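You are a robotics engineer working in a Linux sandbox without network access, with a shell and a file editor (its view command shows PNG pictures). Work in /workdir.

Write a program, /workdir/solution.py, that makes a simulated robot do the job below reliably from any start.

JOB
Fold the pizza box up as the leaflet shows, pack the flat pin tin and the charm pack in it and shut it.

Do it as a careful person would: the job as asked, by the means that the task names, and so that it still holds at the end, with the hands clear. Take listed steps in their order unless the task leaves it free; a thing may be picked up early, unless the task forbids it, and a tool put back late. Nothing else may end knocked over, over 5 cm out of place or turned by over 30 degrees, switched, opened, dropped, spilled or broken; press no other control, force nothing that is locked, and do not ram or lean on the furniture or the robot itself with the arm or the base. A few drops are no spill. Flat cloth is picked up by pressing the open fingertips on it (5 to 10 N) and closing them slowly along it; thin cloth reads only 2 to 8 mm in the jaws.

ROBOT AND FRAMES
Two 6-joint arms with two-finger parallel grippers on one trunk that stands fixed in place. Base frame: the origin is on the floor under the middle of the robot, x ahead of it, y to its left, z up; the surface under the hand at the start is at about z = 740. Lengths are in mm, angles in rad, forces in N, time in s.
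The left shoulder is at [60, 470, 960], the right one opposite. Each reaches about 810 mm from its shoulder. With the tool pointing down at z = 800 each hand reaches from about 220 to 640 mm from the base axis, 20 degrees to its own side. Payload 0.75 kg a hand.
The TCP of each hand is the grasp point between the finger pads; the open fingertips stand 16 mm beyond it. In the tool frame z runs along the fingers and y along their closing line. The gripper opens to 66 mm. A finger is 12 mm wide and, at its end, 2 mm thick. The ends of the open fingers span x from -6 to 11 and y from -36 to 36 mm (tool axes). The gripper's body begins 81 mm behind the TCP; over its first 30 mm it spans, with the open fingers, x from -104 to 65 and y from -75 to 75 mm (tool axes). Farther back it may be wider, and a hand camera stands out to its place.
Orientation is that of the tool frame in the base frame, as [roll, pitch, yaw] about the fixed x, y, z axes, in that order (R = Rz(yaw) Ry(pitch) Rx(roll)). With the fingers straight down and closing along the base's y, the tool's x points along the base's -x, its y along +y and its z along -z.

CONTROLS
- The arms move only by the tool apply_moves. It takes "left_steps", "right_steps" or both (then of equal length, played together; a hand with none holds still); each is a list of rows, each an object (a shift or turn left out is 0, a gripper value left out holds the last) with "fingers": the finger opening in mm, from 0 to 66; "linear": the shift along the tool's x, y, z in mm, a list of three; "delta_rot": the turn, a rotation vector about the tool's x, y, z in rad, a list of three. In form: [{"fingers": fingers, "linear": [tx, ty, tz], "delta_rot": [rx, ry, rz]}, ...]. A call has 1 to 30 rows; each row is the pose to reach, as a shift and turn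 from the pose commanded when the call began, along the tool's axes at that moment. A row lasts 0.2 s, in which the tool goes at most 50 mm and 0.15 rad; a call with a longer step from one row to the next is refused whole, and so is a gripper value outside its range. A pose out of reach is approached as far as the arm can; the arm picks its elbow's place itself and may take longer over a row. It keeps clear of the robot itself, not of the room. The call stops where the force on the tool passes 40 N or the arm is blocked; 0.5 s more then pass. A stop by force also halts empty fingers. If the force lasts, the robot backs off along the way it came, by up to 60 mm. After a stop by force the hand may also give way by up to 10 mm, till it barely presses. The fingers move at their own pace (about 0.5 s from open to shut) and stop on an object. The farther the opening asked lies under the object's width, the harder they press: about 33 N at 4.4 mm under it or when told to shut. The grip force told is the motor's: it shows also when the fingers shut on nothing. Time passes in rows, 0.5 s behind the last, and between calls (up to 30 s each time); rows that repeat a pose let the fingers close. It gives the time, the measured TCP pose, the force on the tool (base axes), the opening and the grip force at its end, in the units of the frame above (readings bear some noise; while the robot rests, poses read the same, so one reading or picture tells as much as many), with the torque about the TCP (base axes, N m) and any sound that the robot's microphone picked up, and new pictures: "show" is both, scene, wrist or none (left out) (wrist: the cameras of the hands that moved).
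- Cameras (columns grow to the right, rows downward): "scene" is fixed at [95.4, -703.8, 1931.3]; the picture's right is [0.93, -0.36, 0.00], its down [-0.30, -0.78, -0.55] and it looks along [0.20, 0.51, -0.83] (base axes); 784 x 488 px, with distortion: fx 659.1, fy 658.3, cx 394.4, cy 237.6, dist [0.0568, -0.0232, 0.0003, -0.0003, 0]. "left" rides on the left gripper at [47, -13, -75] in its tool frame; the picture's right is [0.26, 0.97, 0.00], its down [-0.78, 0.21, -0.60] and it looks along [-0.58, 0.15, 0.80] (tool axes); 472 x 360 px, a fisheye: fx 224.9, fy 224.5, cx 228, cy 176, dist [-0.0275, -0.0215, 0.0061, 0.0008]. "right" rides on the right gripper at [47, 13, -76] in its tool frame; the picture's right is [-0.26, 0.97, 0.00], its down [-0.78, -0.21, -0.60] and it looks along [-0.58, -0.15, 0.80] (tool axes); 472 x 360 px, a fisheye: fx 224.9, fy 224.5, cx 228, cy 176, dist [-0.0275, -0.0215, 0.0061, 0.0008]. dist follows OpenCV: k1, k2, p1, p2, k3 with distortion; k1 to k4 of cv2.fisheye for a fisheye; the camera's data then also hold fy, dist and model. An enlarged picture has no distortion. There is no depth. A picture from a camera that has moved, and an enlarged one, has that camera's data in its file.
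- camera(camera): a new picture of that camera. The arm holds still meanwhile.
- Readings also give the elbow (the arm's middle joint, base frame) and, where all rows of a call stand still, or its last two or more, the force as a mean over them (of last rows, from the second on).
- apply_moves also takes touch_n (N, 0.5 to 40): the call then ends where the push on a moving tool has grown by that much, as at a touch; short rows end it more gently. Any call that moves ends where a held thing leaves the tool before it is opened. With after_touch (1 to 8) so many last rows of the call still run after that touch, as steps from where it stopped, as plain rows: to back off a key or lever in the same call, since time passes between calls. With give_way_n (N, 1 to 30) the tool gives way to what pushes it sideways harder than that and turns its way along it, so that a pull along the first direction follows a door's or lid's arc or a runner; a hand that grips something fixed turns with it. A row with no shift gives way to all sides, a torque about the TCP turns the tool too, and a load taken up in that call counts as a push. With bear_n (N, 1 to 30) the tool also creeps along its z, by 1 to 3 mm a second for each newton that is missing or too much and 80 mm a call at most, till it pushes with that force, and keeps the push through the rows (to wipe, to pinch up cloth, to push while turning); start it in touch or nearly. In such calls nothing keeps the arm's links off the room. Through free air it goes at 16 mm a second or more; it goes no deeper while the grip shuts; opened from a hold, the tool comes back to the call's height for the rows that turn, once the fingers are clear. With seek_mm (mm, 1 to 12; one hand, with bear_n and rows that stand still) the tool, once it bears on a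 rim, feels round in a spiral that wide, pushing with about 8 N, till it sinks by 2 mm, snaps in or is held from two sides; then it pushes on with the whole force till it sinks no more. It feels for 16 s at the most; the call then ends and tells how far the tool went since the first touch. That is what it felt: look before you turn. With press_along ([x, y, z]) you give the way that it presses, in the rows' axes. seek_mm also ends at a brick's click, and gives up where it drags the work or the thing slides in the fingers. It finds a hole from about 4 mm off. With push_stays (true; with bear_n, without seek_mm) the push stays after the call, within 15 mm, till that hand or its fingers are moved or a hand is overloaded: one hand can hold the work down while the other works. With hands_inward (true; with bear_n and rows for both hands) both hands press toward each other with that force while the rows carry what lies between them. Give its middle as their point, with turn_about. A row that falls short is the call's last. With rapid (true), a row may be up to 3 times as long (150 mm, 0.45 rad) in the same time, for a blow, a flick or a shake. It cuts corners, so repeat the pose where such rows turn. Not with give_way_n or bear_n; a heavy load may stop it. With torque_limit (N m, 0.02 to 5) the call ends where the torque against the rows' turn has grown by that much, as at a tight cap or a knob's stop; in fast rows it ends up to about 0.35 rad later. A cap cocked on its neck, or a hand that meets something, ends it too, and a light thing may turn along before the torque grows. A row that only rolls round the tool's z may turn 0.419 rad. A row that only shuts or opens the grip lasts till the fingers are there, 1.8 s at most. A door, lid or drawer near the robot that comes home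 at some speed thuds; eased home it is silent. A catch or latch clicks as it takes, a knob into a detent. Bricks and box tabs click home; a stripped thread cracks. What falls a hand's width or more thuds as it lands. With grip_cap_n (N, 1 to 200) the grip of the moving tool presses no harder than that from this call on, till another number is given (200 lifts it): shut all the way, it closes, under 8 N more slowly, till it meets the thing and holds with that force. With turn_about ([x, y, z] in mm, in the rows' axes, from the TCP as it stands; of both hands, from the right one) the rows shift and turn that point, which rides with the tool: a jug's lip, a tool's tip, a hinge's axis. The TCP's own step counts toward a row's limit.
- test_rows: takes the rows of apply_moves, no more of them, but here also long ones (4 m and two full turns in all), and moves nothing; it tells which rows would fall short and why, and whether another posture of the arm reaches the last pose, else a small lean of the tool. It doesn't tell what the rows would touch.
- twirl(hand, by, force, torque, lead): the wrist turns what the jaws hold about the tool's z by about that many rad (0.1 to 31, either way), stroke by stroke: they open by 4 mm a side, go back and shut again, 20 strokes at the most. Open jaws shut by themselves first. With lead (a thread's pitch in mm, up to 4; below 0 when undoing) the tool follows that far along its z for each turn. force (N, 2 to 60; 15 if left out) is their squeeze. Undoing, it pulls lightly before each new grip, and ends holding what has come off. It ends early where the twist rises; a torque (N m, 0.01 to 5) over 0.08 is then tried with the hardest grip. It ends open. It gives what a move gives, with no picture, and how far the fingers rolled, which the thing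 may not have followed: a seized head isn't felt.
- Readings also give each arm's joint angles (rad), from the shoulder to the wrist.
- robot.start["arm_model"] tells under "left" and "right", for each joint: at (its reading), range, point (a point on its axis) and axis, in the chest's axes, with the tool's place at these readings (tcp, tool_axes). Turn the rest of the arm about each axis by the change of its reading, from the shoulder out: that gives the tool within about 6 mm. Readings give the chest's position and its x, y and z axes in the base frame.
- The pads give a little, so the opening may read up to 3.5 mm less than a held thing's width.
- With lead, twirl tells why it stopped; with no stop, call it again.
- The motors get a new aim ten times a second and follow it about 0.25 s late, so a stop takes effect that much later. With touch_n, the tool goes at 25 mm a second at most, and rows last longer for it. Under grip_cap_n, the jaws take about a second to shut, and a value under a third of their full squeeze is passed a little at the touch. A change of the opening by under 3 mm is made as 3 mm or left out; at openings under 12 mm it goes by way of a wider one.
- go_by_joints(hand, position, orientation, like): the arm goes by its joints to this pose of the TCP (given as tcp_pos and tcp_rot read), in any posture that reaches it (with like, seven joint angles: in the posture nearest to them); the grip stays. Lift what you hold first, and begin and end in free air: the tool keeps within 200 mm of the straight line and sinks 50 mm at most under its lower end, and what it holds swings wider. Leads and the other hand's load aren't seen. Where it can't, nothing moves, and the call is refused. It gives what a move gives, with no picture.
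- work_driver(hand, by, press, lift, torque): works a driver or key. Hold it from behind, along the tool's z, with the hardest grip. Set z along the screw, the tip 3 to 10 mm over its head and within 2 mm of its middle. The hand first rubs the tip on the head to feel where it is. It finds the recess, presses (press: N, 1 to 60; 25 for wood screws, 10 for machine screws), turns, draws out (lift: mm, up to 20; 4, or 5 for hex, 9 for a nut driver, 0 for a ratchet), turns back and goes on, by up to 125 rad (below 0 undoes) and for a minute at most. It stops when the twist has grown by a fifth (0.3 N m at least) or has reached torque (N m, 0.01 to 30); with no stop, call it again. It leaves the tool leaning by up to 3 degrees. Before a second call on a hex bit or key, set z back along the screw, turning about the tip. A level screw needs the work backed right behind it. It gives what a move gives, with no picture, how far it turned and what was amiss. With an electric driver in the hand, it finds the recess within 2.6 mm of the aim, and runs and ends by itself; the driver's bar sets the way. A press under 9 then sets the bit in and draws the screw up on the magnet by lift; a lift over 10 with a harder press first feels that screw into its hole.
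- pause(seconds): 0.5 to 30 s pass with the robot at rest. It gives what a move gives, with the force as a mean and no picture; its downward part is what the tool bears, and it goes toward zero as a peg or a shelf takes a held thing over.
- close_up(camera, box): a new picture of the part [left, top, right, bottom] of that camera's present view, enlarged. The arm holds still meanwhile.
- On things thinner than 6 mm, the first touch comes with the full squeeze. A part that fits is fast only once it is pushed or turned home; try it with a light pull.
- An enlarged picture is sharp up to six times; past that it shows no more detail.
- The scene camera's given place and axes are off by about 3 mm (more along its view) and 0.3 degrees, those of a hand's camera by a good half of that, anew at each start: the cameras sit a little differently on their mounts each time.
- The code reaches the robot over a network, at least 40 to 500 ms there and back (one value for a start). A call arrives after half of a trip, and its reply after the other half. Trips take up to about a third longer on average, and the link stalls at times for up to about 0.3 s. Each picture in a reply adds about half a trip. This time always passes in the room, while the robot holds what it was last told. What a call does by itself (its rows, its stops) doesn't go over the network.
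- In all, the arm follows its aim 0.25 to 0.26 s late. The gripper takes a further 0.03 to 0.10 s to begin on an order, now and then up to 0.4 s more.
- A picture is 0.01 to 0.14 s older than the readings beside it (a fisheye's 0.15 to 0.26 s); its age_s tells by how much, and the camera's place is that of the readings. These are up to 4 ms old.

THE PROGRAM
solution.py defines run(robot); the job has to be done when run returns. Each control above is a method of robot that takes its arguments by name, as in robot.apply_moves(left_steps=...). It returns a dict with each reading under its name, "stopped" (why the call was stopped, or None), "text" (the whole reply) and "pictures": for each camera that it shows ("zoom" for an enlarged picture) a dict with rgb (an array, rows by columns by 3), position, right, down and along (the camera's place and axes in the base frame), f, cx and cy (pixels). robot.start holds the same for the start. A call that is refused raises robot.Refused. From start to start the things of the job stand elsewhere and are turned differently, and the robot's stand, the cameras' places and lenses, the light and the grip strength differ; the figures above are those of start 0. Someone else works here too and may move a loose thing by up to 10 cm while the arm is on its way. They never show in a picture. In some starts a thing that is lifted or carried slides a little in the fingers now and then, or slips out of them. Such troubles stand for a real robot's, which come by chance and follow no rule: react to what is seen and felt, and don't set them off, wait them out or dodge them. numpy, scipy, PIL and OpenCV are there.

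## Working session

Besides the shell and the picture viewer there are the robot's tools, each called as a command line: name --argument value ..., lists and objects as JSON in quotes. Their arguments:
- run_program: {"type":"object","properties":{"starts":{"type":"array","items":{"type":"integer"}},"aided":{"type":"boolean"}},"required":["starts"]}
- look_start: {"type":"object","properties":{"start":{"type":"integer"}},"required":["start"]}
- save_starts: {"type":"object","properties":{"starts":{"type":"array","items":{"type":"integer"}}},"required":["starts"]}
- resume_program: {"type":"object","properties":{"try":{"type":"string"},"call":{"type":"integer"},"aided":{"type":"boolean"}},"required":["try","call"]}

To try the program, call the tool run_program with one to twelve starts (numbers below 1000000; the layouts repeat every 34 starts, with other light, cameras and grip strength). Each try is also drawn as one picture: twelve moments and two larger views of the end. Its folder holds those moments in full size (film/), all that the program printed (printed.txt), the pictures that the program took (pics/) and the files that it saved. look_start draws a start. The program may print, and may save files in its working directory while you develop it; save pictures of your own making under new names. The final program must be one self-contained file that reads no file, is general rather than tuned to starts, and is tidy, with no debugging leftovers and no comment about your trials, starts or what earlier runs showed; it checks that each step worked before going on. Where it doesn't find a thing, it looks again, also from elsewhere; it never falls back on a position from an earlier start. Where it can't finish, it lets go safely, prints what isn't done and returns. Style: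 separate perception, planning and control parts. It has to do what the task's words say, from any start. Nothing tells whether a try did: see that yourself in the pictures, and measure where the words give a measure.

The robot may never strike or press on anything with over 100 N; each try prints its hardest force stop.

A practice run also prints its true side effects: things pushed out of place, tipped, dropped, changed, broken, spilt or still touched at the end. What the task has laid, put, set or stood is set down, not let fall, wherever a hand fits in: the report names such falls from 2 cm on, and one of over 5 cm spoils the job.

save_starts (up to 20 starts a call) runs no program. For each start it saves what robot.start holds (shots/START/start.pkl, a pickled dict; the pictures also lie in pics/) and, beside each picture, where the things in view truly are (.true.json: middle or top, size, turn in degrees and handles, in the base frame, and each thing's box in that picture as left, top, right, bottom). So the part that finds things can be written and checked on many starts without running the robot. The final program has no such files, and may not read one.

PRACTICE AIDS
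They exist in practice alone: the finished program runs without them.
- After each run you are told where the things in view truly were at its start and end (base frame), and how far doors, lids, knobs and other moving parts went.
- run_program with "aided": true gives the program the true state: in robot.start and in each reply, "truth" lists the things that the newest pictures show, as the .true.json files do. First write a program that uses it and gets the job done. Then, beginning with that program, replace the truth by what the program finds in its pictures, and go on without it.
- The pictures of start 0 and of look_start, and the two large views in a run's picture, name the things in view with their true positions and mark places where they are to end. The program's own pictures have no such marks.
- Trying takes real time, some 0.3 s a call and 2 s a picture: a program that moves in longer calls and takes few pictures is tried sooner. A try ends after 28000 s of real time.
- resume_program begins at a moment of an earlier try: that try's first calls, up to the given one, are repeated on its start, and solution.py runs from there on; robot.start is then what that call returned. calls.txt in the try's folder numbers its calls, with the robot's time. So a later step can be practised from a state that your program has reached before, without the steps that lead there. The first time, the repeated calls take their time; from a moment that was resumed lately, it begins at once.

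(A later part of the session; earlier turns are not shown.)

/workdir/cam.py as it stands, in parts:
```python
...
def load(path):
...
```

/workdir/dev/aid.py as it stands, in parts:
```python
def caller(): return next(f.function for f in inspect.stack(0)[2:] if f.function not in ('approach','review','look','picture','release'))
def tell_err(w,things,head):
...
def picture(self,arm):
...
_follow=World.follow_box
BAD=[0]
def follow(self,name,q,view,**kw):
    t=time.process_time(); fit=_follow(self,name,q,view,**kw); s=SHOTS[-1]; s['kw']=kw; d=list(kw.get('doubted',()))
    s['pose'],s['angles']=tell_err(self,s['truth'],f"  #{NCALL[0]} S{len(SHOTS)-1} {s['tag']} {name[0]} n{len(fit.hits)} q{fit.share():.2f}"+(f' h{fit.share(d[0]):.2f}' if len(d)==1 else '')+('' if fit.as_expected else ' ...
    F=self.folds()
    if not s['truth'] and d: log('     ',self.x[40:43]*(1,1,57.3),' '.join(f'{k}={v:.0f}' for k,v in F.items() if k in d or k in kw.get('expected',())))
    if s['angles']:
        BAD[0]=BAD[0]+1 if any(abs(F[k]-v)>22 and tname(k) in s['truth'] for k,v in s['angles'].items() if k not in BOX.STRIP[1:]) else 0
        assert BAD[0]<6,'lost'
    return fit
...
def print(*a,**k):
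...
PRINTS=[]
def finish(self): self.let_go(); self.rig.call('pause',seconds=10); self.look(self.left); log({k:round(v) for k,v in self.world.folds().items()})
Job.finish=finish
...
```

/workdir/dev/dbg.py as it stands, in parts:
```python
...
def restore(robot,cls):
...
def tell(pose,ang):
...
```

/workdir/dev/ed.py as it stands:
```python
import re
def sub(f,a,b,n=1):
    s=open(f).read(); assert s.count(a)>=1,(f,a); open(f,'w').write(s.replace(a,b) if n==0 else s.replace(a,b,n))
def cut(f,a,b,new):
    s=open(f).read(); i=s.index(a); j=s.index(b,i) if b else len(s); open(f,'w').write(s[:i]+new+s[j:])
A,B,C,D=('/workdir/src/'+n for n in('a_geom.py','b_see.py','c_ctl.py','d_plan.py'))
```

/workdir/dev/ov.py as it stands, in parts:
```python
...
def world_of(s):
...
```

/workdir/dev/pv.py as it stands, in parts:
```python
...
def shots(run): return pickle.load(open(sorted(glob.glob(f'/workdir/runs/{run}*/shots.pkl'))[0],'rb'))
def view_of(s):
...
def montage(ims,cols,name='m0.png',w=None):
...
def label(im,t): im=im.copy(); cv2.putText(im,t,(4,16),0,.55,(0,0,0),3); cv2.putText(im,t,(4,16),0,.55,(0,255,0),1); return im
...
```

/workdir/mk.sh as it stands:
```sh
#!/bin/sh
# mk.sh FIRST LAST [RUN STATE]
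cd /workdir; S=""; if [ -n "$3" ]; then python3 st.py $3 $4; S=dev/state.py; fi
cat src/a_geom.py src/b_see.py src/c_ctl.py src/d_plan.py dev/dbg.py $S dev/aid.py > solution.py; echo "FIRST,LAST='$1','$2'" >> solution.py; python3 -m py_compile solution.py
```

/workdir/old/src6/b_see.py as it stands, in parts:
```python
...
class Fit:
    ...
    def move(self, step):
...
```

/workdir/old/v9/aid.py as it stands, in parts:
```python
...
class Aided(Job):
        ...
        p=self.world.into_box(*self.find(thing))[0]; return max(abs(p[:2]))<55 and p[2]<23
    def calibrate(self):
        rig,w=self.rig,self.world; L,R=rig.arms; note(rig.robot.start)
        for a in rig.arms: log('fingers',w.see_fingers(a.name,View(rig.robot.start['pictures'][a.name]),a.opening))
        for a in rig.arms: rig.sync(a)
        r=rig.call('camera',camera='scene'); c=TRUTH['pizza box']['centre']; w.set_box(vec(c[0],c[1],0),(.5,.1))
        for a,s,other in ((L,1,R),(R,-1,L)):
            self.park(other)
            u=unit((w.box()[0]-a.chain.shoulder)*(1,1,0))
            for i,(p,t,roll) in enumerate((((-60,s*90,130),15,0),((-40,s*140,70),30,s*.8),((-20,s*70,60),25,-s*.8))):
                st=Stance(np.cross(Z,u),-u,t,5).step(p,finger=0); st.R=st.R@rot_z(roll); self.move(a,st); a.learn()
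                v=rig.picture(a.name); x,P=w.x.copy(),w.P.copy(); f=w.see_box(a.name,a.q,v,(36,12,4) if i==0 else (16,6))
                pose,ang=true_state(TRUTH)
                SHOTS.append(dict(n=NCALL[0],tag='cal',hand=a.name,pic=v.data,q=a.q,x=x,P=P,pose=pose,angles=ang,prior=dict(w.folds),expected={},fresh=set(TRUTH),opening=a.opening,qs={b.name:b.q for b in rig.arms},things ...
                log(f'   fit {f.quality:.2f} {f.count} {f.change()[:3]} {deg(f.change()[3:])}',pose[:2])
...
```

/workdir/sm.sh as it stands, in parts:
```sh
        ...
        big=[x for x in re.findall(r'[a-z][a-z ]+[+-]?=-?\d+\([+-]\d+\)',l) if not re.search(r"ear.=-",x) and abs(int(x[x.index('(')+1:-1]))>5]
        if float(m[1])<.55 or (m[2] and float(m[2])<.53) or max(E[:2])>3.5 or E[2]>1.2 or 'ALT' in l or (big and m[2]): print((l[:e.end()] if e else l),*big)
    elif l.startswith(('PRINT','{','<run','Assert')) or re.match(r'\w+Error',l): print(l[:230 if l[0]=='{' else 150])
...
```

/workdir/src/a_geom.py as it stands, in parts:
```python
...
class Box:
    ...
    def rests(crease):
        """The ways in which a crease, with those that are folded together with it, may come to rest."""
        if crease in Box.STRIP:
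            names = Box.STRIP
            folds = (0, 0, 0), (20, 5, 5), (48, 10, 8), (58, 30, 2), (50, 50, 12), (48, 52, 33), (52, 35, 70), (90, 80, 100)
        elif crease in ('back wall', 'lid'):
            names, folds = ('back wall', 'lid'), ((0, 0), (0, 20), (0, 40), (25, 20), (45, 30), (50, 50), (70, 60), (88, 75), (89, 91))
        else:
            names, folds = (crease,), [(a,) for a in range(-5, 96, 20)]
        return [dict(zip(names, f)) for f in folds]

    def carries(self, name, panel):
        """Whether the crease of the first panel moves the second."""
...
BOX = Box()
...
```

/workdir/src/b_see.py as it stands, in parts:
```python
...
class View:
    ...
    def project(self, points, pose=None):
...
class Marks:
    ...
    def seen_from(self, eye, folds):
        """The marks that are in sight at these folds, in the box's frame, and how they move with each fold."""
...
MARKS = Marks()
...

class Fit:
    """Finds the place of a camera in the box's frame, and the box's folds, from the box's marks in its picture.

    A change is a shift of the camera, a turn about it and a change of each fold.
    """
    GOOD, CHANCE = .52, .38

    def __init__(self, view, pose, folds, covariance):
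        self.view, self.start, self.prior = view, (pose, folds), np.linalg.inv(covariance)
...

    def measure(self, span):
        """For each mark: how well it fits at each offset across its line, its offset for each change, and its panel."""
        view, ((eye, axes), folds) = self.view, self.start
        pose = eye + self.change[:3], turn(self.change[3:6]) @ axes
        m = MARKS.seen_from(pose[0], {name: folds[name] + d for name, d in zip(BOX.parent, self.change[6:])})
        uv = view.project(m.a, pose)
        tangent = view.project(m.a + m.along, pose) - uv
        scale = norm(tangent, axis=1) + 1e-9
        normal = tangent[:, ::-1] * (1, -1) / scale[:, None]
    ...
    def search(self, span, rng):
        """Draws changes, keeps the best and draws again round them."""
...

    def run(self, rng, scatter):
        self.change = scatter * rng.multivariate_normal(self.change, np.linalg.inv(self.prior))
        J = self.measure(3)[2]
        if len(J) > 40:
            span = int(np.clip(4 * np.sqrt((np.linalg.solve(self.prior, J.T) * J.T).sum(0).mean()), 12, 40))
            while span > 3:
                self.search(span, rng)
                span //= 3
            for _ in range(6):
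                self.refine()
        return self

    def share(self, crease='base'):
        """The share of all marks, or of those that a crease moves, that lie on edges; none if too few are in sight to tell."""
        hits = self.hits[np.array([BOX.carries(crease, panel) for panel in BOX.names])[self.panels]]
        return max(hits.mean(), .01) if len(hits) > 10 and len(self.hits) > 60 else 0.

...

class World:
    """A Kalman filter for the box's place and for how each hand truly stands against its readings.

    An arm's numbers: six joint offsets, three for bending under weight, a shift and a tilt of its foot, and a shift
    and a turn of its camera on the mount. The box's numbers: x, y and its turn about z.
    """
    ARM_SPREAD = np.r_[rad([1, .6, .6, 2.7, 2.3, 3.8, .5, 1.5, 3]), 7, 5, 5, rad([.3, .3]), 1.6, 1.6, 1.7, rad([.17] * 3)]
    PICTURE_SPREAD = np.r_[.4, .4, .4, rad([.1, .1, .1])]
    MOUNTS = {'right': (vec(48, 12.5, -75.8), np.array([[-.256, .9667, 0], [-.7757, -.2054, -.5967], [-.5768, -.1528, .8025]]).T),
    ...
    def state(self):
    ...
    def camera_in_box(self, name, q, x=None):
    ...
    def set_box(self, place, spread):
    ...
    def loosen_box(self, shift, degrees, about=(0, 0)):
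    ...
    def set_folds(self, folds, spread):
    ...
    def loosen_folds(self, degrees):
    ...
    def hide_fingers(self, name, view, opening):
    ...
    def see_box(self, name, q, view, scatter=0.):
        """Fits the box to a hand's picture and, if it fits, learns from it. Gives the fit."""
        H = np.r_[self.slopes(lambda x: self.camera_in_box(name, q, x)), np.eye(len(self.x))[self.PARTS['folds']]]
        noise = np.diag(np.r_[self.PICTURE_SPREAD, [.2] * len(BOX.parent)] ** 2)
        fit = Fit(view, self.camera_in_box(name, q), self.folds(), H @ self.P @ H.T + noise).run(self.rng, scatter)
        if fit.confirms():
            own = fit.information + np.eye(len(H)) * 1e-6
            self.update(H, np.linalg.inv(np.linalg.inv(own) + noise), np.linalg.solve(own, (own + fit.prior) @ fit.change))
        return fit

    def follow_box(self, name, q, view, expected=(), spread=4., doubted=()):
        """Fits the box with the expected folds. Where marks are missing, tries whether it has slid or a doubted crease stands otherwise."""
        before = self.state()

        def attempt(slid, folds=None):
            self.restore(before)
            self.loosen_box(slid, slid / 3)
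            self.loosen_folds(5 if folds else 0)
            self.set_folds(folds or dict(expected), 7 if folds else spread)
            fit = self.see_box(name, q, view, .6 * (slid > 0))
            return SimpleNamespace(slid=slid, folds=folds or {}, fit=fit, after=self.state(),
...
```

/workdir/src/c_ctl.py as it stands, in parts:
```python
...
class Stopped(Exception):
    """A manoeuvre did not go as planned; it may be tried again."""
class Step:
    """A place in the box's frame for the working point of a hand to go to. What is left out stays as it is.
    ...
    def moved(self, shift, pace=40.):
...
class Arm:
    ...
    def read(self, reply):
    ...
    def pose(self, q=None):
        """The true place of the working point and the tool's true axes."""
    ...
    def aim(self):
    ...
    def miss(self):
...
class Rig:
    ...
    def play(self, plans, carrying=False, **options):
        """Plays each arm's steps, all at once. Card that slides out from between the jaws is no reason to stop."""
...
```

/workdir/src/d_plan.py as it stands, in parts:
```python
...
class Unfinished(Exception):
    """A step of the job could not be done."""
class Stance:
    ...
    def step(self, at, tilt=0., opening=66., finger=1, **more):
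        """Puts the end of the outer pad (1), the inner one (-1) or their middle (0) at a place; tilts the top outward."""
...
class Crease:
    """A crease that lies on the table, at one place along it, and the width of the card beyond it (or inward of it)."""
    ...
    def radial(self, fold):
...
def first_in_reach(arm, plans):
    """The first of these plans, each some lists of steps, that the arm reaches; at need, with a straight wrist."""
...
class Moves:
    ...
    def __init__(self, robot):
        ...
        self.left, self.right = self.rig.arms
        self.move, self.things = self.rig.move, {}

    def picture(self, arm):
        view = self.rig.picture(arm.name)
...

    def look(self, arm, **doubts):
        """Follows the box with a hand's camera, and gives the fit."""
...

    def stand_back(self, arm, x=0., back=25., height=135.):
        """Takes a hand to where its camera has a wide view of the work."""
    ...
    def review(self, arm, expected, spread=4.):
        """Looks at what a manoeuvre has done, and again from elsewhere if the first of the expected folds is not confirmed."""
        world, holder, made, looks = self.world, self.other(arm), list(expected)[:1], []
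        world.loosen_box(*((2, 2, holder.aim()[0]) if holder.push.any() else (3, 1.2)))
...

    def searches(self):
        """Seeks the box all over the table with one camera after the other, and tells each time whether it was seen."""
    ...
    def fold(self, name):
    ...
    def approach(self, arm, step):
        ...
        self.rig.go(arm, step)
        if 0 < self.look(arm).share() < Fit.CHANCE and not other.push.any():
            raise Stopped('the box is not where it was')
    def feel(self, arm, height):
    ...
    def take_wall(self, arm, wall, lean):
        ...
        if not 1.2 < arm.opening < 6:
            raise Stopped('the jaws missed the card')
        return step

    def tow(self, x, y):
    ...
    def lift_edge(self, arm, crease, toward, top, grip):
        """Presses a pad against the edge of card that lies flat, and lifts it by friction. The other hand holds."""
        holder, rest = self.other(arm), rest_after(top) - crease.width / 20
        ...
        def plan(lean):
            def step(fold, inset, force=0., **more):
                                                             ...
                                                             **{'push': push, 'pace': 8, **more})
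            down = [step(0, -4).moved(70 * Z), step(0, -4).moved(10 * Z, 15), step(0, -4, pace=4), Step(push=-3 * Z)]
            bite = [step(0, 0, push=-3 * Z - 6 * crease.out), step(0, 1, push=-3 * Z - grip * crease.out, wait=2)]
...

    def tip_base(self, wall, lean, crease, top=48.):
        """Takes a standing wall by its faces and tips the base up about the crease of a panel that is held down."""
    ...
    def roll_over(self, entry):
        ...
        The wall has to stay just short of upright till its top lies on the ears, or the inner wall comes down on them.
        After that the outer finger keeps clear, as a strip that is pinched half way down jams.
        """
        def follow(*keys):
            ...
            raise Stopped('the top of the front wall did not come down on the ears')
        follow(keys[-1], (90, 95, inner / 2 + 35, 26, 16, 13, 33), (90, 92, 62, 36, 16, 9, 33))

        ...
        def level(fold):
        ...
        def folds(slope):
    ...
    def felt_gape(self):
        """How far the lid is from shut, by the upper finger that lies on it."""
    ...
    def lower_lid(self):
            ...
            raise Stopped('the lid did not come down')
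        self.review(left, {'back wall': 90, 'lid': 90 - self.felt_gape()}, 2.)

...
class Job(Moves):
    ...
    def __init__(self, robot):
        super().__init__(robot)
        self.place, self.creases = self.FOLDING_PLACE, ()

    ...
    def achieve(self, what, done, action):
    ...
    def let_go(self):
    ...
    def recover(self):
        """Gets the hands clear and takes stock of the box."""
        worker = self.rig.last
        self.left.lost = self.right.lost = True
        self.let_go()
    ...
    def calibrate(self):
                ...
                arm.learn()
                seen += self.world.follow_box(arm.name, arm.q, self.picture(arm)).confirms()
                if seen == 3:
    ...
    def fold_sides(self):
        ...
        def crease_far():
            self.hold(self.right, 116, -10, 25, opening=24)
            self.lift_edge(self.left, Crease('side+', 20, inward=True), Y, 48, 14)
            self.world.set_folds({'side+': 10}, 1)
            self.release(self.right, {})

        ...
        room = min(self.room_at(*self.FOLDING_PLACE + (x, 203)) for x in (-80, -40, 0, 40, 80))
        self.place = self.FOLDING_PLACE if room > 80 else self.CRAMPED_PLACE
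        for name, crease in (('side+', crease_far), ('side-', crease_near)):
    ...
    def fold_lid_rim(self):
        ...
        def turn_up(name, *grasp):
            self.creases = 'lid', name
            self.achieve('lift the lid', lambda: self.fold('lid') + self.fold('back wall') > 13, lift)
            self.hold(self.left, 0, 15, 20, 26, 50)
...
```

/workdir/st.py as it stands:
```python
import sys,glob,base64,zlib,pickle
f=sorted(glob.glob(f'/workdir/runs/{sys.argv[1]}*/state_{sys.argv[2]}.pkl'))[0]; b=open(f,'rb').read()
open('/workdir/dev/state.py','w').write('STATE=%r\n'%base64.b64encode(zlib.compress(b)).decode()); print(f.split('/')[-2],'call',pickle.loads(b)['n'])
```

View /workdir/m0.png

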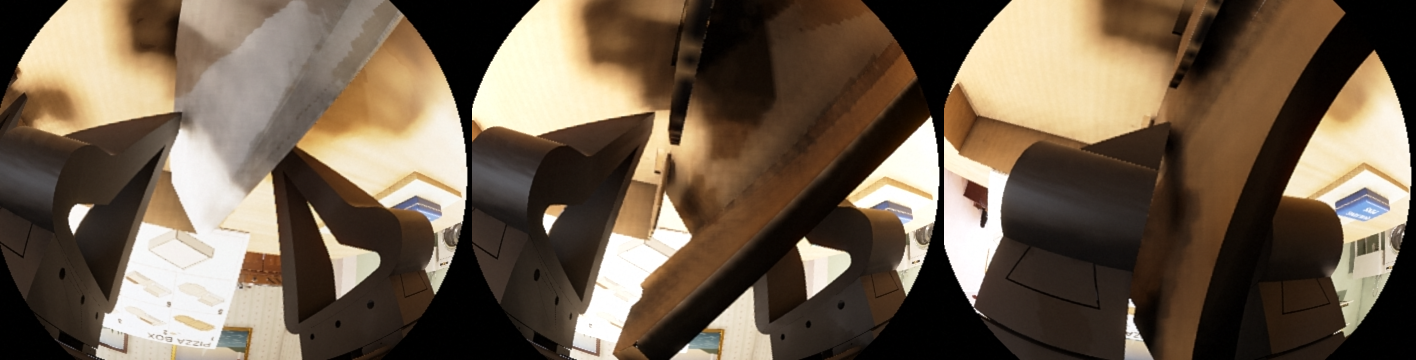

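```bash
cd /workdir && cp src/b_see.py /tmp/b_old.py && python3 - <<'E'
exec(open('dev/ed.py').read())
sub(D,"""        follow(keys[-1], (90, 95, inner / 2 + 35, 26, 16, 13, 33), (90, 92, 62, 36, 16, 9, 33))""",
"""        follow(keys[-1], (90, 95, inner / 2 + 35, 26, 16, 13, 33), (90, 92, 62, 35, 16, 11, 33), (90, 92, 64, 35, 3, 9, 33))""")
sub(D,"""        After that the outer finger keeps clear, as a strip that is pinched half way down jams.""",
"""        After that the outer finger keeps clear till the end, as a strip that is pinched half way down jams.""")
# edge lift
cut(D,"            down = [step(0, -4).moved(70 * Z)","    def tip_base",
'''            down = [step(0, -7).moved(70 * Z), step(0, -7).moved(10 * Z, 15), step(0, -7, pace=4), Step(push=-8 * Z, wait=1)]
            bite = [Step(push=-3 * Z), step(0, 0, push=-3 * Z - 6 * crease.out, pace=3), step(0, 1, push=-3 * Z - grip * crease.out, wait=2)]
            up = [step(a, 1, 1) for a in top * np.linspace(0, 1, 24) ** 2]
            back = [step(a, 1, .6, pace=15) for a in np.linspace(top, rest, 8)] + [step(rest, -10), step(rest, -25).moved(60 * Z, 15)]
            return down, bite, up, back
        self.approach(arm, first_in_reach(arm, map(plan, range(8, 50, 8)))[0][0])
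        down, bite, up, back = first_in_reach(arm, map(plan, range(8, 50, 8)))
        self.move(arm, *down[1:], grip_cap_n=200)
        self.feel(arm, .3)
        self.rig.play({arm: bite, holder: [Step(push=held + .45 * grip * crease.out)]})
        if arm.miss() @ crease.out < -7:
            raise Stopped('the finger slid over the edge of the card')
        self.move(arm, *up[:20])
        kept = arm.miss() @ crease.radial(.7 * top) > -4
        self.move(arm, *up[20:])
        self.rig.play({arm: back, holder: [Step(push=held)]})
        return kept

''')
sub(D,'''"""Presses a pad against the edge of card that lies flat, and lifts it by friction. The other hand holds."""''',
'''"""Presses a pad against the edge of flat card, lifts it by friction and tells whether it kept it. The other hand holds."""''')
sub(D,"""            self.lift_edge(self.left, Crease('side+', 20, inward=True), Y, 48, 14)
            self.world.set_folds({'side+': 10}, 1)
""","""            if self.lift_edge(self.left, Crease('side+', 20, inward=True), Y, 48, 14):
                self.world.set_folds({'side+': 10}, 1)
""")
E
grep -n "def cut" -A4 dev/ed.py; sed -n '/def lift_edge/,/def tip_base/p' src/d_plan.py | tail -8; cat dev/pv.py | head -30
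for d in runs/117* runs/130*; do grep -E ' [lr] (hold|lift_edge|drag) .* [03]\.\] err' $d/log.txt | python3 -c "
import sys,re
o=[];last=None
for l in sys.stdin:
    n=l.split()[0]
    if n==last: o.pop(); continue
    last=n; w=l.split(); o.append(w[1]+w[2][0]+re.search(r'err \[([^]]*)\]',l)[1].split()[2])
print(*o)"; done
```

```text
4:def cut(f,a,b,new):
5-    s=open(f).read(); i=s.index(a); j=s.index(b,i) if b else len(s); open(f,'w').write(s[:i]+new+s[j:])
6-A,B,C,D=('/workdir/src/'+n for n in('a_geom.py','b_see.py','c_ctl.py','d_plan.py'))
            raise Stopped('the finger slid over the edge of the card')
        self.move(arm, *up[:20])
        kept = arm.miss() @ crease.radial(.7 * top) > -4
        self.move(arm, *up[20:])
        self.rig.play({arm: back, holder: [Step(push=held)]})
        return kept

    def tip_base(self, wall, lean, crease, top=48.):
import os,sys,pickle,glob,time
exec(open('/workdir/src/a_geom.py').read()+open('/workdir/src/b_see.py').read())
np.set_printoptions(precision=1, suppress=True, linewidth=170)
def shots(run): return pickle.load(open(sorted(glob.glob(f'/workdir/runs/{run}*/shots.pkl'))[0],'rb'))
def view_of(s):
    p=dict(s['pic'])
    if 'png' in p: p['rgb']=cv2.imdecode(np.frombuffer(p.pop('png'),np.uint8),1)
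    return View(p)
def montage(ims,cols,name='m0.png',w=None):
    if w: ims=[cv2.resize(i,(w,round(i.shape[0]*w/i.shape[1])),interpolation=cv2.INTER_AREA) for i in ims]
    ims=ims+[0*ims[0]]*(-len(ims)%cols); cv2.imwrite('/workdir/'+name,np.vstack([np.hstack(ims[i:i+cols]) for i in range(0,len(ims),cols)])[...,::-1])
def label(im,t): im=im.copy(); cv2.putText(im,t,(4,16),0,.55,(0,0,0),3); cv2.putText(im,t,(4,16),0,.55,(0,255,0),1); return im
if __name__=='__main__':
    S=shots(sys.argv[1]); print([(i,s['tag'],s['hand'][0]) for i,s in enumerate(S)])
    montage([label(view_of(S[i]).rgb,f"{i} {S[i]['tag']} {S[i]['hand']}") for i in eval(sys.argv[2])],5,w=330)
rd-0.6 rh-0.8 ll-0.9 ll-0. lh-1.2 lh-0.5 lh-0.1 rh-0.5 lh-0.1 rh-0.3 lh0.1 rl0.7 ll0. lh0.2
rd0.7 rh-1.2 ll0.6 ll-0.1 lh-1.3 lh-0.4 lh-0.1 rh-0.5 lh-0. rh-0.2 lh0. rl0.7 ll-0.1 lh0.6
rd-0.9 rh-1.5 ll-0.2 ll-0.2 lh-0.7 lh-0.5 lh-0.2 rh-1.1 lh-0.3 rh-0.5 lh0.3 rl-0.3 ll0.3 lh0.2
rd-1.1 rh-0.8 ll-0.4 ll0. lh-1.3 lh-0.6 lh-0.3 rh-0.9 rh-0.3 lh0. rh-0.4 rh-0.3 rh-0.1 rh-0.3 rh-0.3 lh0.3 rl0.2 ll1.4 lh12.6 rl-0.2 ll10.9 lh10.7 rl-0.2 rl0. lh0.2 rl0.3 ll0.3 lh-0.2
rd-0.3 rh-1.4 ll0. ll-0.1 lh-0.4 lh-0.5 lh-0.4 rh-0.7 lh-0.3 rh-0.3 lh0.5 rl0.3 ll0.5 lh0.4
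rd-0.4 rh-0.7 ll0. ll-0.4 lh-2.6 lh0. lh-0.4 rh-0.8 lh-0.4 rh-0.2 lh0.2 rl1.2 ll0.2 lh0.2
rd-1.4 rh-0.2 ll-0.9 rl-0.2 lh-0.2 lh-0.2 lh-0.2 rh-0.8 lh-0. rh-0.4 lh0.3 rl3.7 ll0.4 rl-1.1 ll0.3 lh0.1
rd0.6 rd0.2 rh-0.5 ll-0.1 rl-0.6 lh-0.2 lh-0.1 lh-0.1 rh-0.4 lh-0.1 rh-0.2 lh0.4 rl1.1 ll0.3 lh0.1
rd-0.7 rh-0.3 ll1.4 rl-0.4 lh-3.3 rh-0.1 ll0.4 rl0.1 lh-0.8 rh-0.1 ll-2.9 rl0.1 lh-0.3 lh-1.8 lh0. rh-0.5 lh0.2 rh-0.2 lh0.5 rl-0. ll0.5 lh0.3
rd-1.2 rh-1.5 ll0.4 ll0.1 lh-0.7 lh-0.5 lh-0.3 rh-0.6 lh-0. rh-0.2 rh-0. lh0.2 rl0.8 ll0.1 lh-0.
rd1.6 rh-1.1 ll-0.9 ll0.2 lh-0.8 lh0.3 lh-0.1 rh-0.2 lh-0.1 rh-0.2 lh0.1 rl0.9 ll0.1 lh0.3
rd-1. rh-1.3 ll1.4 ll-0.7 lh-2.1 rh-0.5 ll3.4 rl-0.4 lh-0.7 lh-3.1 lh-0.3 rh-0.8 lh0.2 rh-0.4 lh-0.5 rl2.8 ll-0.3 lh0.
```

```bash
cd /workdir && python3 - <<'E'
exec(open('dev/ed.py').read())
cut(B,"class Fit:","    def measure(self, span)",'''class Match:
    """How well the box's marks lie on edges, in the pictures of one or more fits."""
    GOOD, CHANCE = .52, .38

    def __init__(self, *fits):
        self.fits = [fit for fit in fits if len(fit.hits) > 60]

    def share(self, crease='base'):
        """The share of all marks, or of those that a crease moves, that lie on edges; none if too few are in sight to tell."""
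        moved = np.array([BOX.carries(crease, panel) for panel in BOX.names])
        hits = [hit for fit in self.fits for hit in fit.hits[moved[fit.panels]]]
        return max(np.mean(hits), .01) if len(hits) > 10 else 0.

    def confirms(self, *creases):
        return any(fit.hits.mean() > self.GOOD for fit in self.fits) and all(self.share(crease) > self.GOOD for crease in creases)

    def merit(self):
        return sum(max((fit.hits - .45).sum(), -5) for fit in self.fits)


class Fit:
    """Finds the place of a camera in the box's frame, and the box's folds, from the box's marks in its picture.

    A change is a shift of the camera, a turn about it and a change of each fold.
    """

    def __init__(self, view, pose, folds, covariance):
        self.view, self.start, self.prior = view, (pose, folds), np.linalg.inv(covariance)
        self.change, self.information = np.zeros(len(covariance)), np.zeros_like(covariance)
        self.hits, self.panels = np.zeros(0, bool), np.zeros(0, int)

''')
s=open(B).read(); i=s.index("    def share(self, crease='base'):",s.index("    def run(self, rng")); j=s.index("class World:")
open(B,'w').write(s[:i].rstrip('\n')+'\n\n\n'+s[j:])
sub(B,"        if fit.confirms():\n            own","        if Match(fit).confirms():\n            own")
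cut(B,"    def follow_box(",None,'''    def follow_box(self, sights, expected=(), spread=4., doubted=()):
        """Fits the box with the expected folds to sights of it, each a hand's name, its joint readings and its picture.

        Where marks are missing, it tries whether the box has slid or a doubted crease stands otherwise. Gives the match.
        """
        before = self.state()

        def attempt(slid, folds=None):
            self.restore(before)
            self.loosen_box(slid, slid / 3)
            self.loosen_folds(5 if folds else 0)
            self.set_folds(folds or dict(expected), 7 if folds else spread)
            match = Match(*[self.see_box(*sight, .6 * (slid > 0)) for sight in sights])
            return SimpleNamespace(slid=slid, folds=folds or {}, match=match, after=self.state(),
                                   merit=match.merit() - .7 * slid - 6 * bool(folds))
        best = plain = attempt(0)
        for slid, enough in ((5, .64), (5, .58), (12, .55), (12, .52), (12, .5)):
            if 0 < best.match.share() < enough:
                best = max(best, attempt(slid), key=lambda a: a.merit)
        for crease in (name for name in doubted if name not in self.fast):
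            if 0 < best.match.share(crease) < Match.GOOD:
                other = max((attempt(best.slid, {**best.folds, **folds}) for folds in BOX.rests(crease)), key=lambda a: a.merit)
                if other.merit > best.merit and other.match.share(crease) > best.match.share(crease) + .05:
                    best = other
        self.restore((best if best.match.confirms() else plain).after)
        return best.match
''')
cut(D,"    def look(self, arm","    def stand_back",'''    def sight(self, arm):
        view = self.picture(arm)
        return arm.name, arm.q, view

    def look(self, *sights, **doubts):
        """Follows the box in the hands' pictures, and gives the match."""
        self.world.loosen_box(1, .4)
        self.world.loosen_folds(.7)
        return self.world.follow_box(sights, **doubts)

''')
cut(D,"        world, holder, made, looks =","    def searches",'''        world, holder, made, sights = self.world, self.other(arm), list(expected)[:1], []
        world.loosen_box(*((2, 2, holder.aim()[0]) if holder.push.any() else (3, 1.2)))
        world.loosen_folds(1.3)
        before = world.state()
        for place in (None, (-45, 30, 150), (35, 30, 175)):
            if place:
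                world.restore(before)
                self.stand_back(arm, *place)
            sights.insert(0, self.sight(arm))
            match = self.look(*sights, expected=expected, spread=spread, doubted=made if place else ())
            if match.confirms(*made):
                return
        if not match.confirms() and match.share() < Match.GOOD - .05:
            raise Stopped('the box does not look as it should')

''')
sub(D,"self.look(arm).share() < Fit.CHANCE","self.look(self.sight(arm)).share() < Match.CHANCE")
cut(D,"        worker = self.rig.last\n","    def calibrate",'''        arms = self.rig.last, self.other(self.rig.last)
        self.left.lost = self.right.lost = True
        self.let_go()
        self.world.loosen_box(5, 2)
        self.world.loosen_folds(3)
        if not (self.take_stock(arms) or any(seen and self.take_stock(arms) for seen in self.searches())):
            raise Unfinished('find the box')

    def take_stock(self, arms):
        return self.look(*map(self.sight, arms), doubted=self.creases).confirms()

''')
sub(D,"self.world.follow_box(arm.name, arm.q, self.picture(arm)).confirms()","self.world.follow_box([self.sight(arm)]).confirms()")
s=open('dev/aid.py').read()
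s=s.replace("def follow(self,name,q,view,**kw):\n    t=time.process_time(); fit=_follow(self,name,q,view,**kw); s=SHOTS[-1]; s['kw']=kw; d=list(kw.get('doubted',()))",
"def follow(self,sights,**kw):\n    s=SHOTS[-1]; s['x'],s['P']=self.state(); s['sights']=len(sights); name=''.join(n[0][0] for n in sights); fit=_follow(self,sights,**kw); s['kw']=kw; d=list(kw.get('doubted',())) or list(kw.get('expected',()))[:1]")
s=s.replace("{name[0]} n{len(fit.hits)}","{name} n{sum(len(f.hits) for f in fit.fits)}").replace("+('' if fit.as_expected else ' ALT')","+(' MORE' if len(sights)>1 else '')")
s=s.replace("'picture','release')","'picture','release','sight')").replace("self.look(self.left)","self.look(self.sight(self.left))")
open('dev/aid.py','w').write(s)
E
sed -i "s/'ALT' in l/'MORE' in l/" sm.sh; grep -n "Fit\.\|as_expected" src/*.py
cat > dev/t13.py <<'E'
"""joint looks: recorded multi-look reviews and take_stocks"""
import os; os.environ['OMP_NUM_THREADS']=os.environ['OPENBLAS_NUM_THREADS']='1'
exec(open('/workdir/dev/ov.py').read().split("if __name__==")[0]); cv2.setNumThreads(1)
def run(d):
    S=pickle.load(open(d+'/shots.pkl','rb')); out=[]; i=0
    while i<len(S)-1:
        s=S[i]; G=[s]
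        while i+1<len(S) and S[i+1]['tag']==s['tag'] and 'kw' in S[i+1] and 'kw' in s and S[i+1]['n']-S[i]['n']<=3 and ('expected' in s['kw'] and S[i+1]['kw'].get('expected')==s['kw']['expected'] or s['tag']=='take_stock'): i+=1; G.append(S[i])
        i+=1
        if len(G)<2 or not s['kw'].get('doubted') or not s.get('angles'): continue
        sights=[]; t=time.process_time()
        for k,g in enumerate(G):
            w,_=world_of(s); w.loosen_box(1,.4); w.loosen_folds(.7); sights.insert(0 if s['tag']!='take_stock' else k,(g['hand'],g['q'],world_of(g)[1]))
            if k==0: continue
            m=w.follow_box(sights,**s['kw'])
            if m.confirms(*s['kw']['doubted']): break
        F=w.folds(); A=G[-1]['angles']; c=list(s['kw']['doubted'])
        out.append(f"{d[5:]} #{s['n']} {s['tag']} {k+1}/{len(G)} q{m.share():.2f} h{m.share(c[0]):.2f} t{time.process_time()-t:.0f} "+' '.join(f'{n}={A[n]:.0f}({F[n]-A[n]:+.0f})' for n in A if n in c or abs(F[n]-A[n])>10))
    return out
import multiprocessing as mp
with mp.Pool(2) as p:
    for o in p.imap(run,[d for r in ('109','117','130') for d in sorted(glob.glob(f'runs/{r}*'))]): print(*o,sep='\n',end='\n'*bool(o))
E
timeout 560 python3 dev/t13.py
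```

```text
109_start12 #58 crease_far 3/3 q0.61 h0.34 t6 side+=9(+0)
109_start12 #202 latch 2/2 q0.77 h0.89 t5 front wall=52(-7) wall top=31(+25) inner wall=68(-52)
109_start12 #249 take_stock 2/2 q0.69 h0.57 t1 front wall=53(-13) wall top=31(+12) inner wall=70(-13)
109_start14 #63 sweep 3/3 q0.70 h0.54 t7 side+=22(-5)
109_start14 #253 lift 2/2 q0.68 h0.64 t5 lid=18(-0)
109_start15 #83 take_stock 2/2 q0.84 h1.00 t4 side-=1(-1) side+=69(+0)
109_start15 #171 lift 2/2 q0.79 h0.62 t0 front wall=8(+1)
109_start15 #224 take_stock 2/2 q0.78 h0.76 t4 front wall=52(-7) wall top=26(+28) inner wall=40(-24)
109_start16 #49 crease_far 3/3 q0.76 h0.54 t5 side+=9(-4)
109_start16 #158 lift 2/2 q0.76 h0.64 t0 front wall=8(+0)
109_start16 #203 take_stock 2/2 q0.72 h0.76 t4 front wall=51(-6)
109_start16 #270 lift 2/2 q0.69 h0.64 t4 lid=21(+0)
109_start16 #363 lower_lid 2/3 q0.56 h0.55 t4 back wall=90(-0) lid=68(+21)
117_start19 #117 turn_ear 2/2 q0.66 h0.67 t0 front ear+=-25(+12) back ear-=89(+0)
117_start20 #120 turn_ear 2/2 q0.67 h0.57 t0 front ear+=-27(+13) back ear-=91(+0)
117_start20 #201 take_stock 2/2 q0.77 h0.92 t4 front wall=51(+2) wall top=38(-19) inner wall=1(+16)
117_start20 #220 take_stock 2/2 q0.71 h0.78 t0 front wall=52(-6) inner wall=-1(+11)
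117_start20 #240 take_stock 2/2 q0.75 h0.81 t1 front wall=51(-6)
117_start20 #257 take_stock 2/2 q0.73 h0.66 t0 front wall=51(-8) wall top=17(+12)
117_start20 #360 take_stock 2/2 q0.73 h0.77 t0 lid=-1(+1) wing-=1(+1)
117_start20 #417 sweep 2/2 q0.68 h0.50 t3 wing-=95(+1)
117_start21 #226 lift 2/2 q0.63 h0.55 t1 lid=24(-0)
117_start23 #167 lift 2/2 q0.79 h0.73 t0 front wall=8(+1)
117_start23 #308 take_stock 2/2 q0.72 h0.69 t0 back wall=21(-0)
117_start23 #338 lower_lid 2/2 q0.65 h0.52 t0 back wall=90(-1)
130_start29 #156 lift 2/2 q0.75 h0.73 t0 front wall=8(+1)
130_start29 #311 take_stock 2/2 q0.73 h0.66 t0 back wall=25(-0)
130_start31 #224 lift 2/2 q0.64 h0.58 t5 lid=21(-1)
130_start32 #63 sweep 2/2 q0.71 h0.87 t3 side+=-0(-2)
130_start32 #95 sweep 2/2 q0.77 h0.88 t3 side+=-0(-2)
130_start32 #303 lift 2/2 q0.61 h0.44 t5 lid=19(+0)
130_start32 #317 take_stock 2/2 q0.60 h0.41 t5 lid=18(+20) wing-=1(+95)
130_start32 #334 take_stock 2/2 q0.67 h0.44 t3 lid=18(-1) wing-=1(-3)
130_start33 #157 lift 2/2 q0.77 h0.66 t0 front wall=8(+1)
130_start33 #187 latch 2/2 q0.20 h0.22 t4 front wall=43(+47) wall top=32(+46) inner wall=23(+78)
130_start35 #63 sweep 3/3 q0.67 h0.44 t5 side+=9(+0)
130_start35 #152 turn_ear 3/3 q0.72 h0.58 t3 back ear+=85(+1)
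130_start35 #207 lift 2/2 q0.77 h0.59 t0 front wall=8(+1)
```

```bash
cd /workdir && python3 - <<'E'
exec(open('dev/ed.py').read())
sub(B,"max((fit.hits - .45).sum(), -5)","max((fit.hits - self.CHANCE).sum(), 0)")
sub(B,"""                other = max((attempt(best.slid, {**best.folds, **folds})""","""                slid = best.slid if best.match.confirms() else 12
                other = max((attempt(slid, {**best.folds, **folds})""")
sub(D,"""        self.review(left, {'back wall': 90, 'lid': 90 - self.felt_gape()}, 2.)""","""        self.world.set_folds({'back wall': 90, 'lid': 90 - self.felt_gape()}, 1.4)
        self.review(left, {})""")
E
timeout 560 python3 dev/t13.py | grep -v ' lift 2/2.*front wall=8(+[01])$'
```

```text
109_start12 #58 crease_far 3/3 q0.61 h0.34 t6 side+=9(+0)
109_start12 #202 latch 2/2 q0.76 h0.90 t5 front wall=52(-7) wall top=31(+25) inner wall=68(-51)
109_start12 #249 take_stock 2/2 q0.69 h0.57 t0 front wall=53(-13) wall top=31(+12) inner wall=70(-13)
109_start14 #63 sweep 3/3 q0.70 h0.54 t7 side+=22(-5)
109_start14 #253 lift 2/2 q0.68 h0.64 t5 lid=18(-0)
109_start15 #83 take_stock 2/2 q0.84 h1.00 t4 side-=1(-1) side+=69(+0)
109_start15 #224 take_stock 2/2 q0.78 h0.76 t3 front wall=52(-7) wall top=26(+28) inner wall=40(-24)
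109_start16 #49 crease_far 3/3 q0.76 h0.54 t5 side+=9(-4)
109_start16 #203 take_stock 2/2 q0.72 h0.76 t4 front wall=51(-6)
109_start16 #270 lift 2/2 q0.69 h0.64 t4 lid=21(+0)
109_start16 #363 lower_lid 2/3 q0.56 h0.55 t4 back wall=90(-0) lid=68(+21)
117_start19 #117 turn_ear 2/2 q0.66 h0.67 t0 front ear+=-25(+12) back ear-=89(+0)
117_start20 #120 turn_ear 2/2 q0.67 h0.57 t0 front ear+=-27(+13) back ear-=91(+0)
117_start20 #201 take_stock 2/2 q0.77 h0.90 t4 front wall=51(+2) wall top=38(-19) inner wall=1(+16)
117_start20 #220 take_stock 2/2 q0.71 h0.78 t0 front wall=52(-6) inner wall=-1(+11)
117_start20 #240 take_stock 2/2 q0.75 h0.81 t0 front wall=51(-6)
117_start20 #257 take_stock 2/2 q0.73 h0.66 t0 front wall=51(-8) wall top=17(+12)
117_start20 #360 take_stock 2/2 q0.73 h0.77 t0 lid=-1(+1) wing-=1(+1)
117_start20 #417 sweep 2/2 q0.68 h0.50 t3 wing-=95(+1)
117_start21 #226 lift 2/2 q0.63 h0.55 t1 lid=24(-0)
117_start23 #308 take_stock 2/2 q0.72 h0.69 t0 back wall=21(-0)
117_start23 #338 lower_lid 2/2 q0.65 h0.52 t0 back wall=90(-1)
130_start29 #311 take_stock 2/2 q0.73 h0.66 t0 back wall=25(-0)
130_start31 #224 lift 2/2 q0.65 h0.57 t4 lid=21(+0)
130_start32 #63 sweep 2/2 q0.71 h0.87 t3 side+=-0(-2)
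130_start32 #95 sweep 2/2 q0.77 h0.88 t2 side+=-0(-2)
130_start32 #303 lift 2/2 q0.61 h0.44 t5 lid=19(-0)
130_start32 #317 take_stock 2/2 q0.60 h0.41 t5 lid=18(+20) wing-=1(+95)
130_start32 #334 take_stock 2/2 q0.67 h0.44 t3 lid=18(-1) wing-=1(-3)
130_start33 #187 latch 2/2 q0.72 h0.86 t4 front wall=43(-1) wall top=32(+15) inner wall=23(-14)
130_start35 #63 sweep 3/3 q0.67 h0.44 t5 side+=9(+0)
130_start35 #152 turn_ear 3/3 q0.72 h0.58 t3 back ear+=85(+1)
```

```bash
cd /workdir && cat > dev/ov.py <<'E'
"""ov.py "[(run,(i,..)),..]" [true] : overlays of follow_box"""
exec(open('/workdir/dev/pv.py').read().split("if __name__")[0])
def draw(v,w,s,t):
    im=cv2.resize(np.asarray(v.data['rgb']),None,fx=2,fy=2,interpolation=cv2.INTER_CUBIC); pose=w.camera_in_box(s['hand'],s['q']); m=MARKS.seen_from(pose[0],w.folds())
    for c in v.project(m.a,pose): cv2.circle(im,tuple(np.int32(np.clip(c*2+.5,-999,9999)*16)),20,(255,0,255),-1,cv2.LINE_AA,4)
    return label(im,t)[:600]
def world_of(s):
    w=World(); w.x,w.P,w.fast=s['x'].copy(),s['P'].copy(),s['fast']; v=view_of(s); w.hide_fingers(s['hand'],v,s['opening']); return w,v
if __name__=='__main__':
    ims=[]
    for r,I in eval(sys.argv[1]):
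        S=shots(r)
        for i in I:
            s=S[i]; w,v=world_of(s)
            if len(sys.argv)>2: w.set_box(s['pose']+S[6]['x'][40:43]-S[5]['pose'],(1.5,.5)); w.set_folds(s['angles'],1); fit=Match(w.see_box(s['hand'],s['q'],v))
            else: fit=w.follow_box([(s['hand'],s['q'],v)],**s.get('kw',{}))
            ims.append(draw(v,w,s,f"{r} {i} {s['tag']} n{sum(len(f.hits) for f in fit.fits)} q{fit.share():.2f} lid{fit.share('lid'):.2f}"))
    montage(ims,2,w=760)
E
python3 dev/ov.py "[('130_start32',(63,64,65,66))]" true
```

```text
(no output)
```

View /workdir/m0.png

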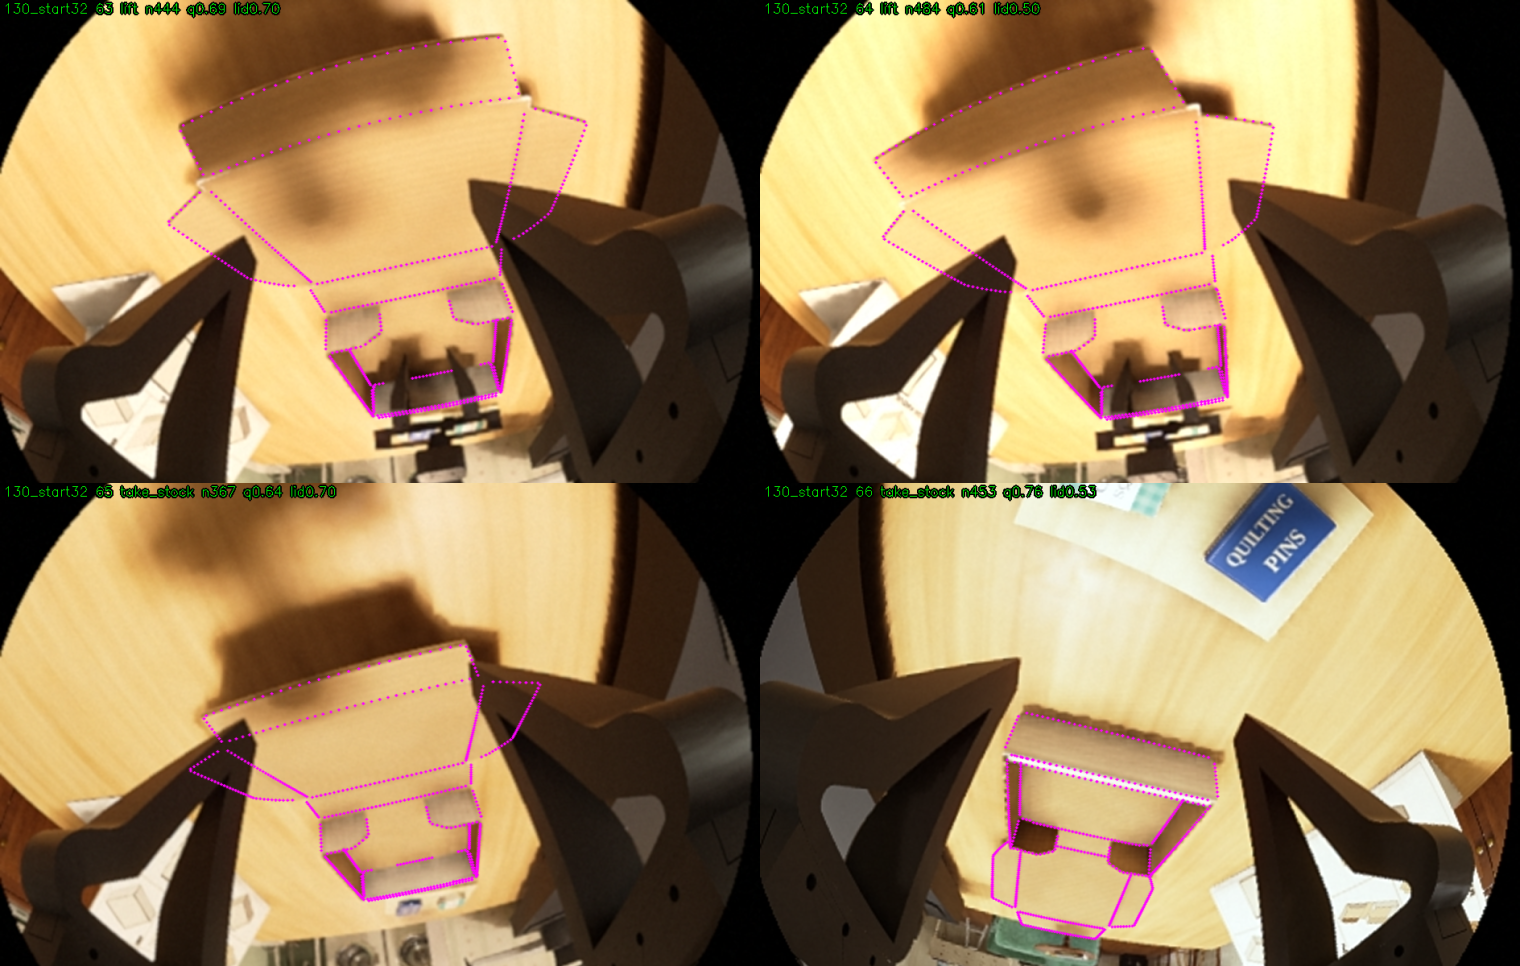

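```bash
cd /workdir && python3 - <<'E'
exec(open('dev/ed.py').read())
cut(B,"        def attempt(slid, folds=None):",None,'''        def attempt(slid, folds=None, spread=spread):
            self.restore(before)
            self.loosen_box(slid, slid / 3)
            self.loosen_folds(.7 * spread * bool(folds))
            self.set_folds(folds or dict(expected), spread)
            match = Match(*[self.see_box(*sight, .6 * (slid > 0)) for sight in sights])
            return SimpleNamespace(slid=slid, folds=folds or {}, match=match, after=self.state(),
                                   merit=match.merit() - .7 * slid - 6 * bool(folds))
        best = plain = attempt(0)
        for slid, enough in ((5, .64), (5, .58), (12, .55), (12, .52), (12, .5)):
            if 0 < best.match.share() < enough:
                best = max(best, attempt(slid), key=lambda a: a.merit)
        for crease in (name for name in doubted if name not in self.fast):
            if 0 < best.match.share(crease) < Match.GOOD:
                other = max((attempt(best.slid if best.match.confirms() else 12, {**best.folds, **folds}, wide)
                             for folds in BOX.rests(crease) for wide in (2.5, 7)), key=lambda a: a.merit)
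                if other.merit > best.merit and other.match.share(crease) > best.match.share(crease) + .05:
                    best = other
        self.restore((best if best.match.confirms() else plain).after)
        return best.match
''')
sub(A,"((0, 0), (0, 20), (0, 40), (25, 20), (45, 30), (50, 50), (70, 60), (88, 75), (89, 91))","((0, 0), (2, 9), (3, 20), (3, 35), (23, 17), (45, 30), (50, 52), (70, 60), (88, 75), (89, 91))")
sub(A,"""            names, folds = ('back wall', 'lid'), ((0, 0), (2, 9), (3, 20), (3, 35), (23, 17), (45, 30), (50, 52), (70, 60), (88, 75), (89, 91))""",
"""            names = 'back wall', 'lid'
            folds = (0, 0), (2, 9), (3, 20), (3, 35), (23, 17), (45, 30), (50, 52), (70, 60), (88, 75), (89, 91)""")
sub(D,"""            self.creases = 'lid', name
            self.achieve('lift the lid'""","""            self.creases = ('lid',)
            self.achieve('lift the lid'""")
sub(D,"""            raise Stopped('the jaws missed the card')
        self.move(arm, *[step(a, level(a), pace=16)""","""            raise Stopped('the jaws missed the card')
        self.creases += (name,)
        self.move(arm, *[step(a, level(a), pace=16)""")
sub(D,"""        self.move, self.things = self.rig.move, {}
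""","""        self.move, self.things = self.rig.move, {}
        self.creases = ()  # those that are being worked on, and may stand at any angle after a stop
""")
sub(D,"self.place, self.creases = self.FOLDING_PLACE, ()","self.place = self.FOLDING_PLACE")
E
timeout 560 python3 dev/t13.py | grep -v ' lift 2/2.*front wall=8(+[01])$'
```

```text
109_start12 #58 crease_far 3/3 q0.61 h0.34 t10 side+=9(+0)
109_start12 #202 latch 2/2 q0.76 h0.90 t7 front wall=52(-7) wall top=31(+25) inner wall=68(-51)
109_start12 #249 take_stock 2/2 q0.69 h0.57 t0 front wall=53(-13) wall top=31(+12) inner wall=70(-13)
109_start14 #63 sweep 3/3 q0.70 h0.54 t12 side+=22(-5)
109_start14 #253 lift 2/2 q0.68 h0.64 t8 lid=18(-0)
109_start15 #83 take_stock 2/2 q0.84 h1.00 t8 side-=1(-1) side+=69(+0)
109_start15 #224 take_stock 2/2 q0.78 h0.76 t6 front wall=52(-7) wall top=26(+28) inner wall=40(-24)
109_start16 #49 crease_far 3/3 q0.76 h0.54 t9 side+=9(-4)
109_start16 #203 take_stock 2/2 q0.72 h0.76 t6 front wall=51(-6)
109_start16 #270 lift 2/2 q0.70 h0.67 t8 lid=21(-0)
109_start16 #363 lower_lid 2/3 q0.56 h0.55 t8 back wall=90(-0) lid=68(+21)
117_start19 #117 turn_ear 2/2 q0.66 h0.67 t0 front ear+=-25(+12) back ear-=89(+0)
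117_start20 #120 turn_ear 2/2 q0.67 h0.57 t0 front ear+=-27(+13) back ear-=91(+0)
117_start20 #201 take_stock 2/2 q0.77 h0.90 t6 front wall=51(+1)
117_start20 #220 take_stock 2/2 q0.71 h0.78 t1 front wall=52(-6) inner wall=-1(+11)
117_start20 #240 take_stock 2/2 q0.75 h0.81 t1 front wall=51(-6)
117_start20 #257 take_stock 2/2 q0.73 h0.66 t0 front wall=51(-8) wall top=17(+12)
117_start20 #360 take_stock 2/2 q0.73 h0.77 t0 lid=-1(+1) wing-=1(+1)
117_start20 #417 sweep 2/2 q0.68 h0.50 t5 wing-=95(+1)
117_start21 #226 lift 2/2 q0.63 h0.55 t1 lid=24(-0)
117_start23 #308 take_stock 2/2 q0.72 h0.69 t0 back wall=21(-0)
117_start23 #338 lower_lid 2/2 q0.65 h0.52 t0 back wall=90(-1)
130_start29 #311 take_stock 2/2 q0.73 h0.66 t0 back wall=25(-0)
130_start31 #224 lift 2/2 q0.64 h0.59 t9 lid=21(-1)
130_start32 #63 sweep 2/2 q0.71 h0.87 t5 side+=-0(-2)
130_start32 #95 sweep 2/2 q0.78 h0.88 t5 side+=-0(-2)
130_start32 #303 lift 2/2 q0.62 h0.54 t9 lid=19(-1)
130_start32 #317 take_stock 2/2 q0.67 h0.48 t7 lid=18(+0) wing-=1(-3)
130_start32 #334 take_stock 2/2 q0.68 h0.50 t7 lid=18(-1) wing-=1(-3)
130_start33 #187 latch 2/2 q0.74 h0.87 t7 front wall=43(+0) wall top=32(+14) inner wall=23(-14)
130_start35 #63 sweep 3/3 q0.67 h0.44 t10 side+=9(+0)
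130_start35 #152 turn_ear 3/3 q0.72 h0.58 t5 back ear+=85(+1)
```

```bash
cd /workdir && grep -n "look\|follow_box" dev/dry.py; ./mk.sh calibrate finish && python3 dev/dry.py | tail -3
```

```text
19:    def look(self,arm,expected=(),**k): self.world.set_folds(dict(expected),1); return SimpleNamespace(share=lambda *a:1,confirms=lambda *a:1,as_expected=1)
30:    for p in job.LOOKOUTS: job.look_out(job.left,*p)
31:    job.look_out(job.right,420,-420)Traceback (most recent call last):
  File "/workdir/dev/dry.py", line 33, in <module>
    getattr(job,name)()
    ~~~~~~~~~~~~~~~~~^^
  File "<string>", line 1599, in fold_sides
  File "<string>", line 1504, in attempt
  File "<string>", line 1568, in bring_box
  File "<string>", line 1108, in drag
  File "<string>", line 1062, in approach
  File "<string>", line 986, in sight
  File "<string>", line 1791, in picture
  File "<string>", line 981, in picture
  File "<string>", line 897, in picture
  File "<string>", line 1734, in call
  File "<string>", line 812, in call
AttributeError: 'Fake' object has no attribute 'camera'
```

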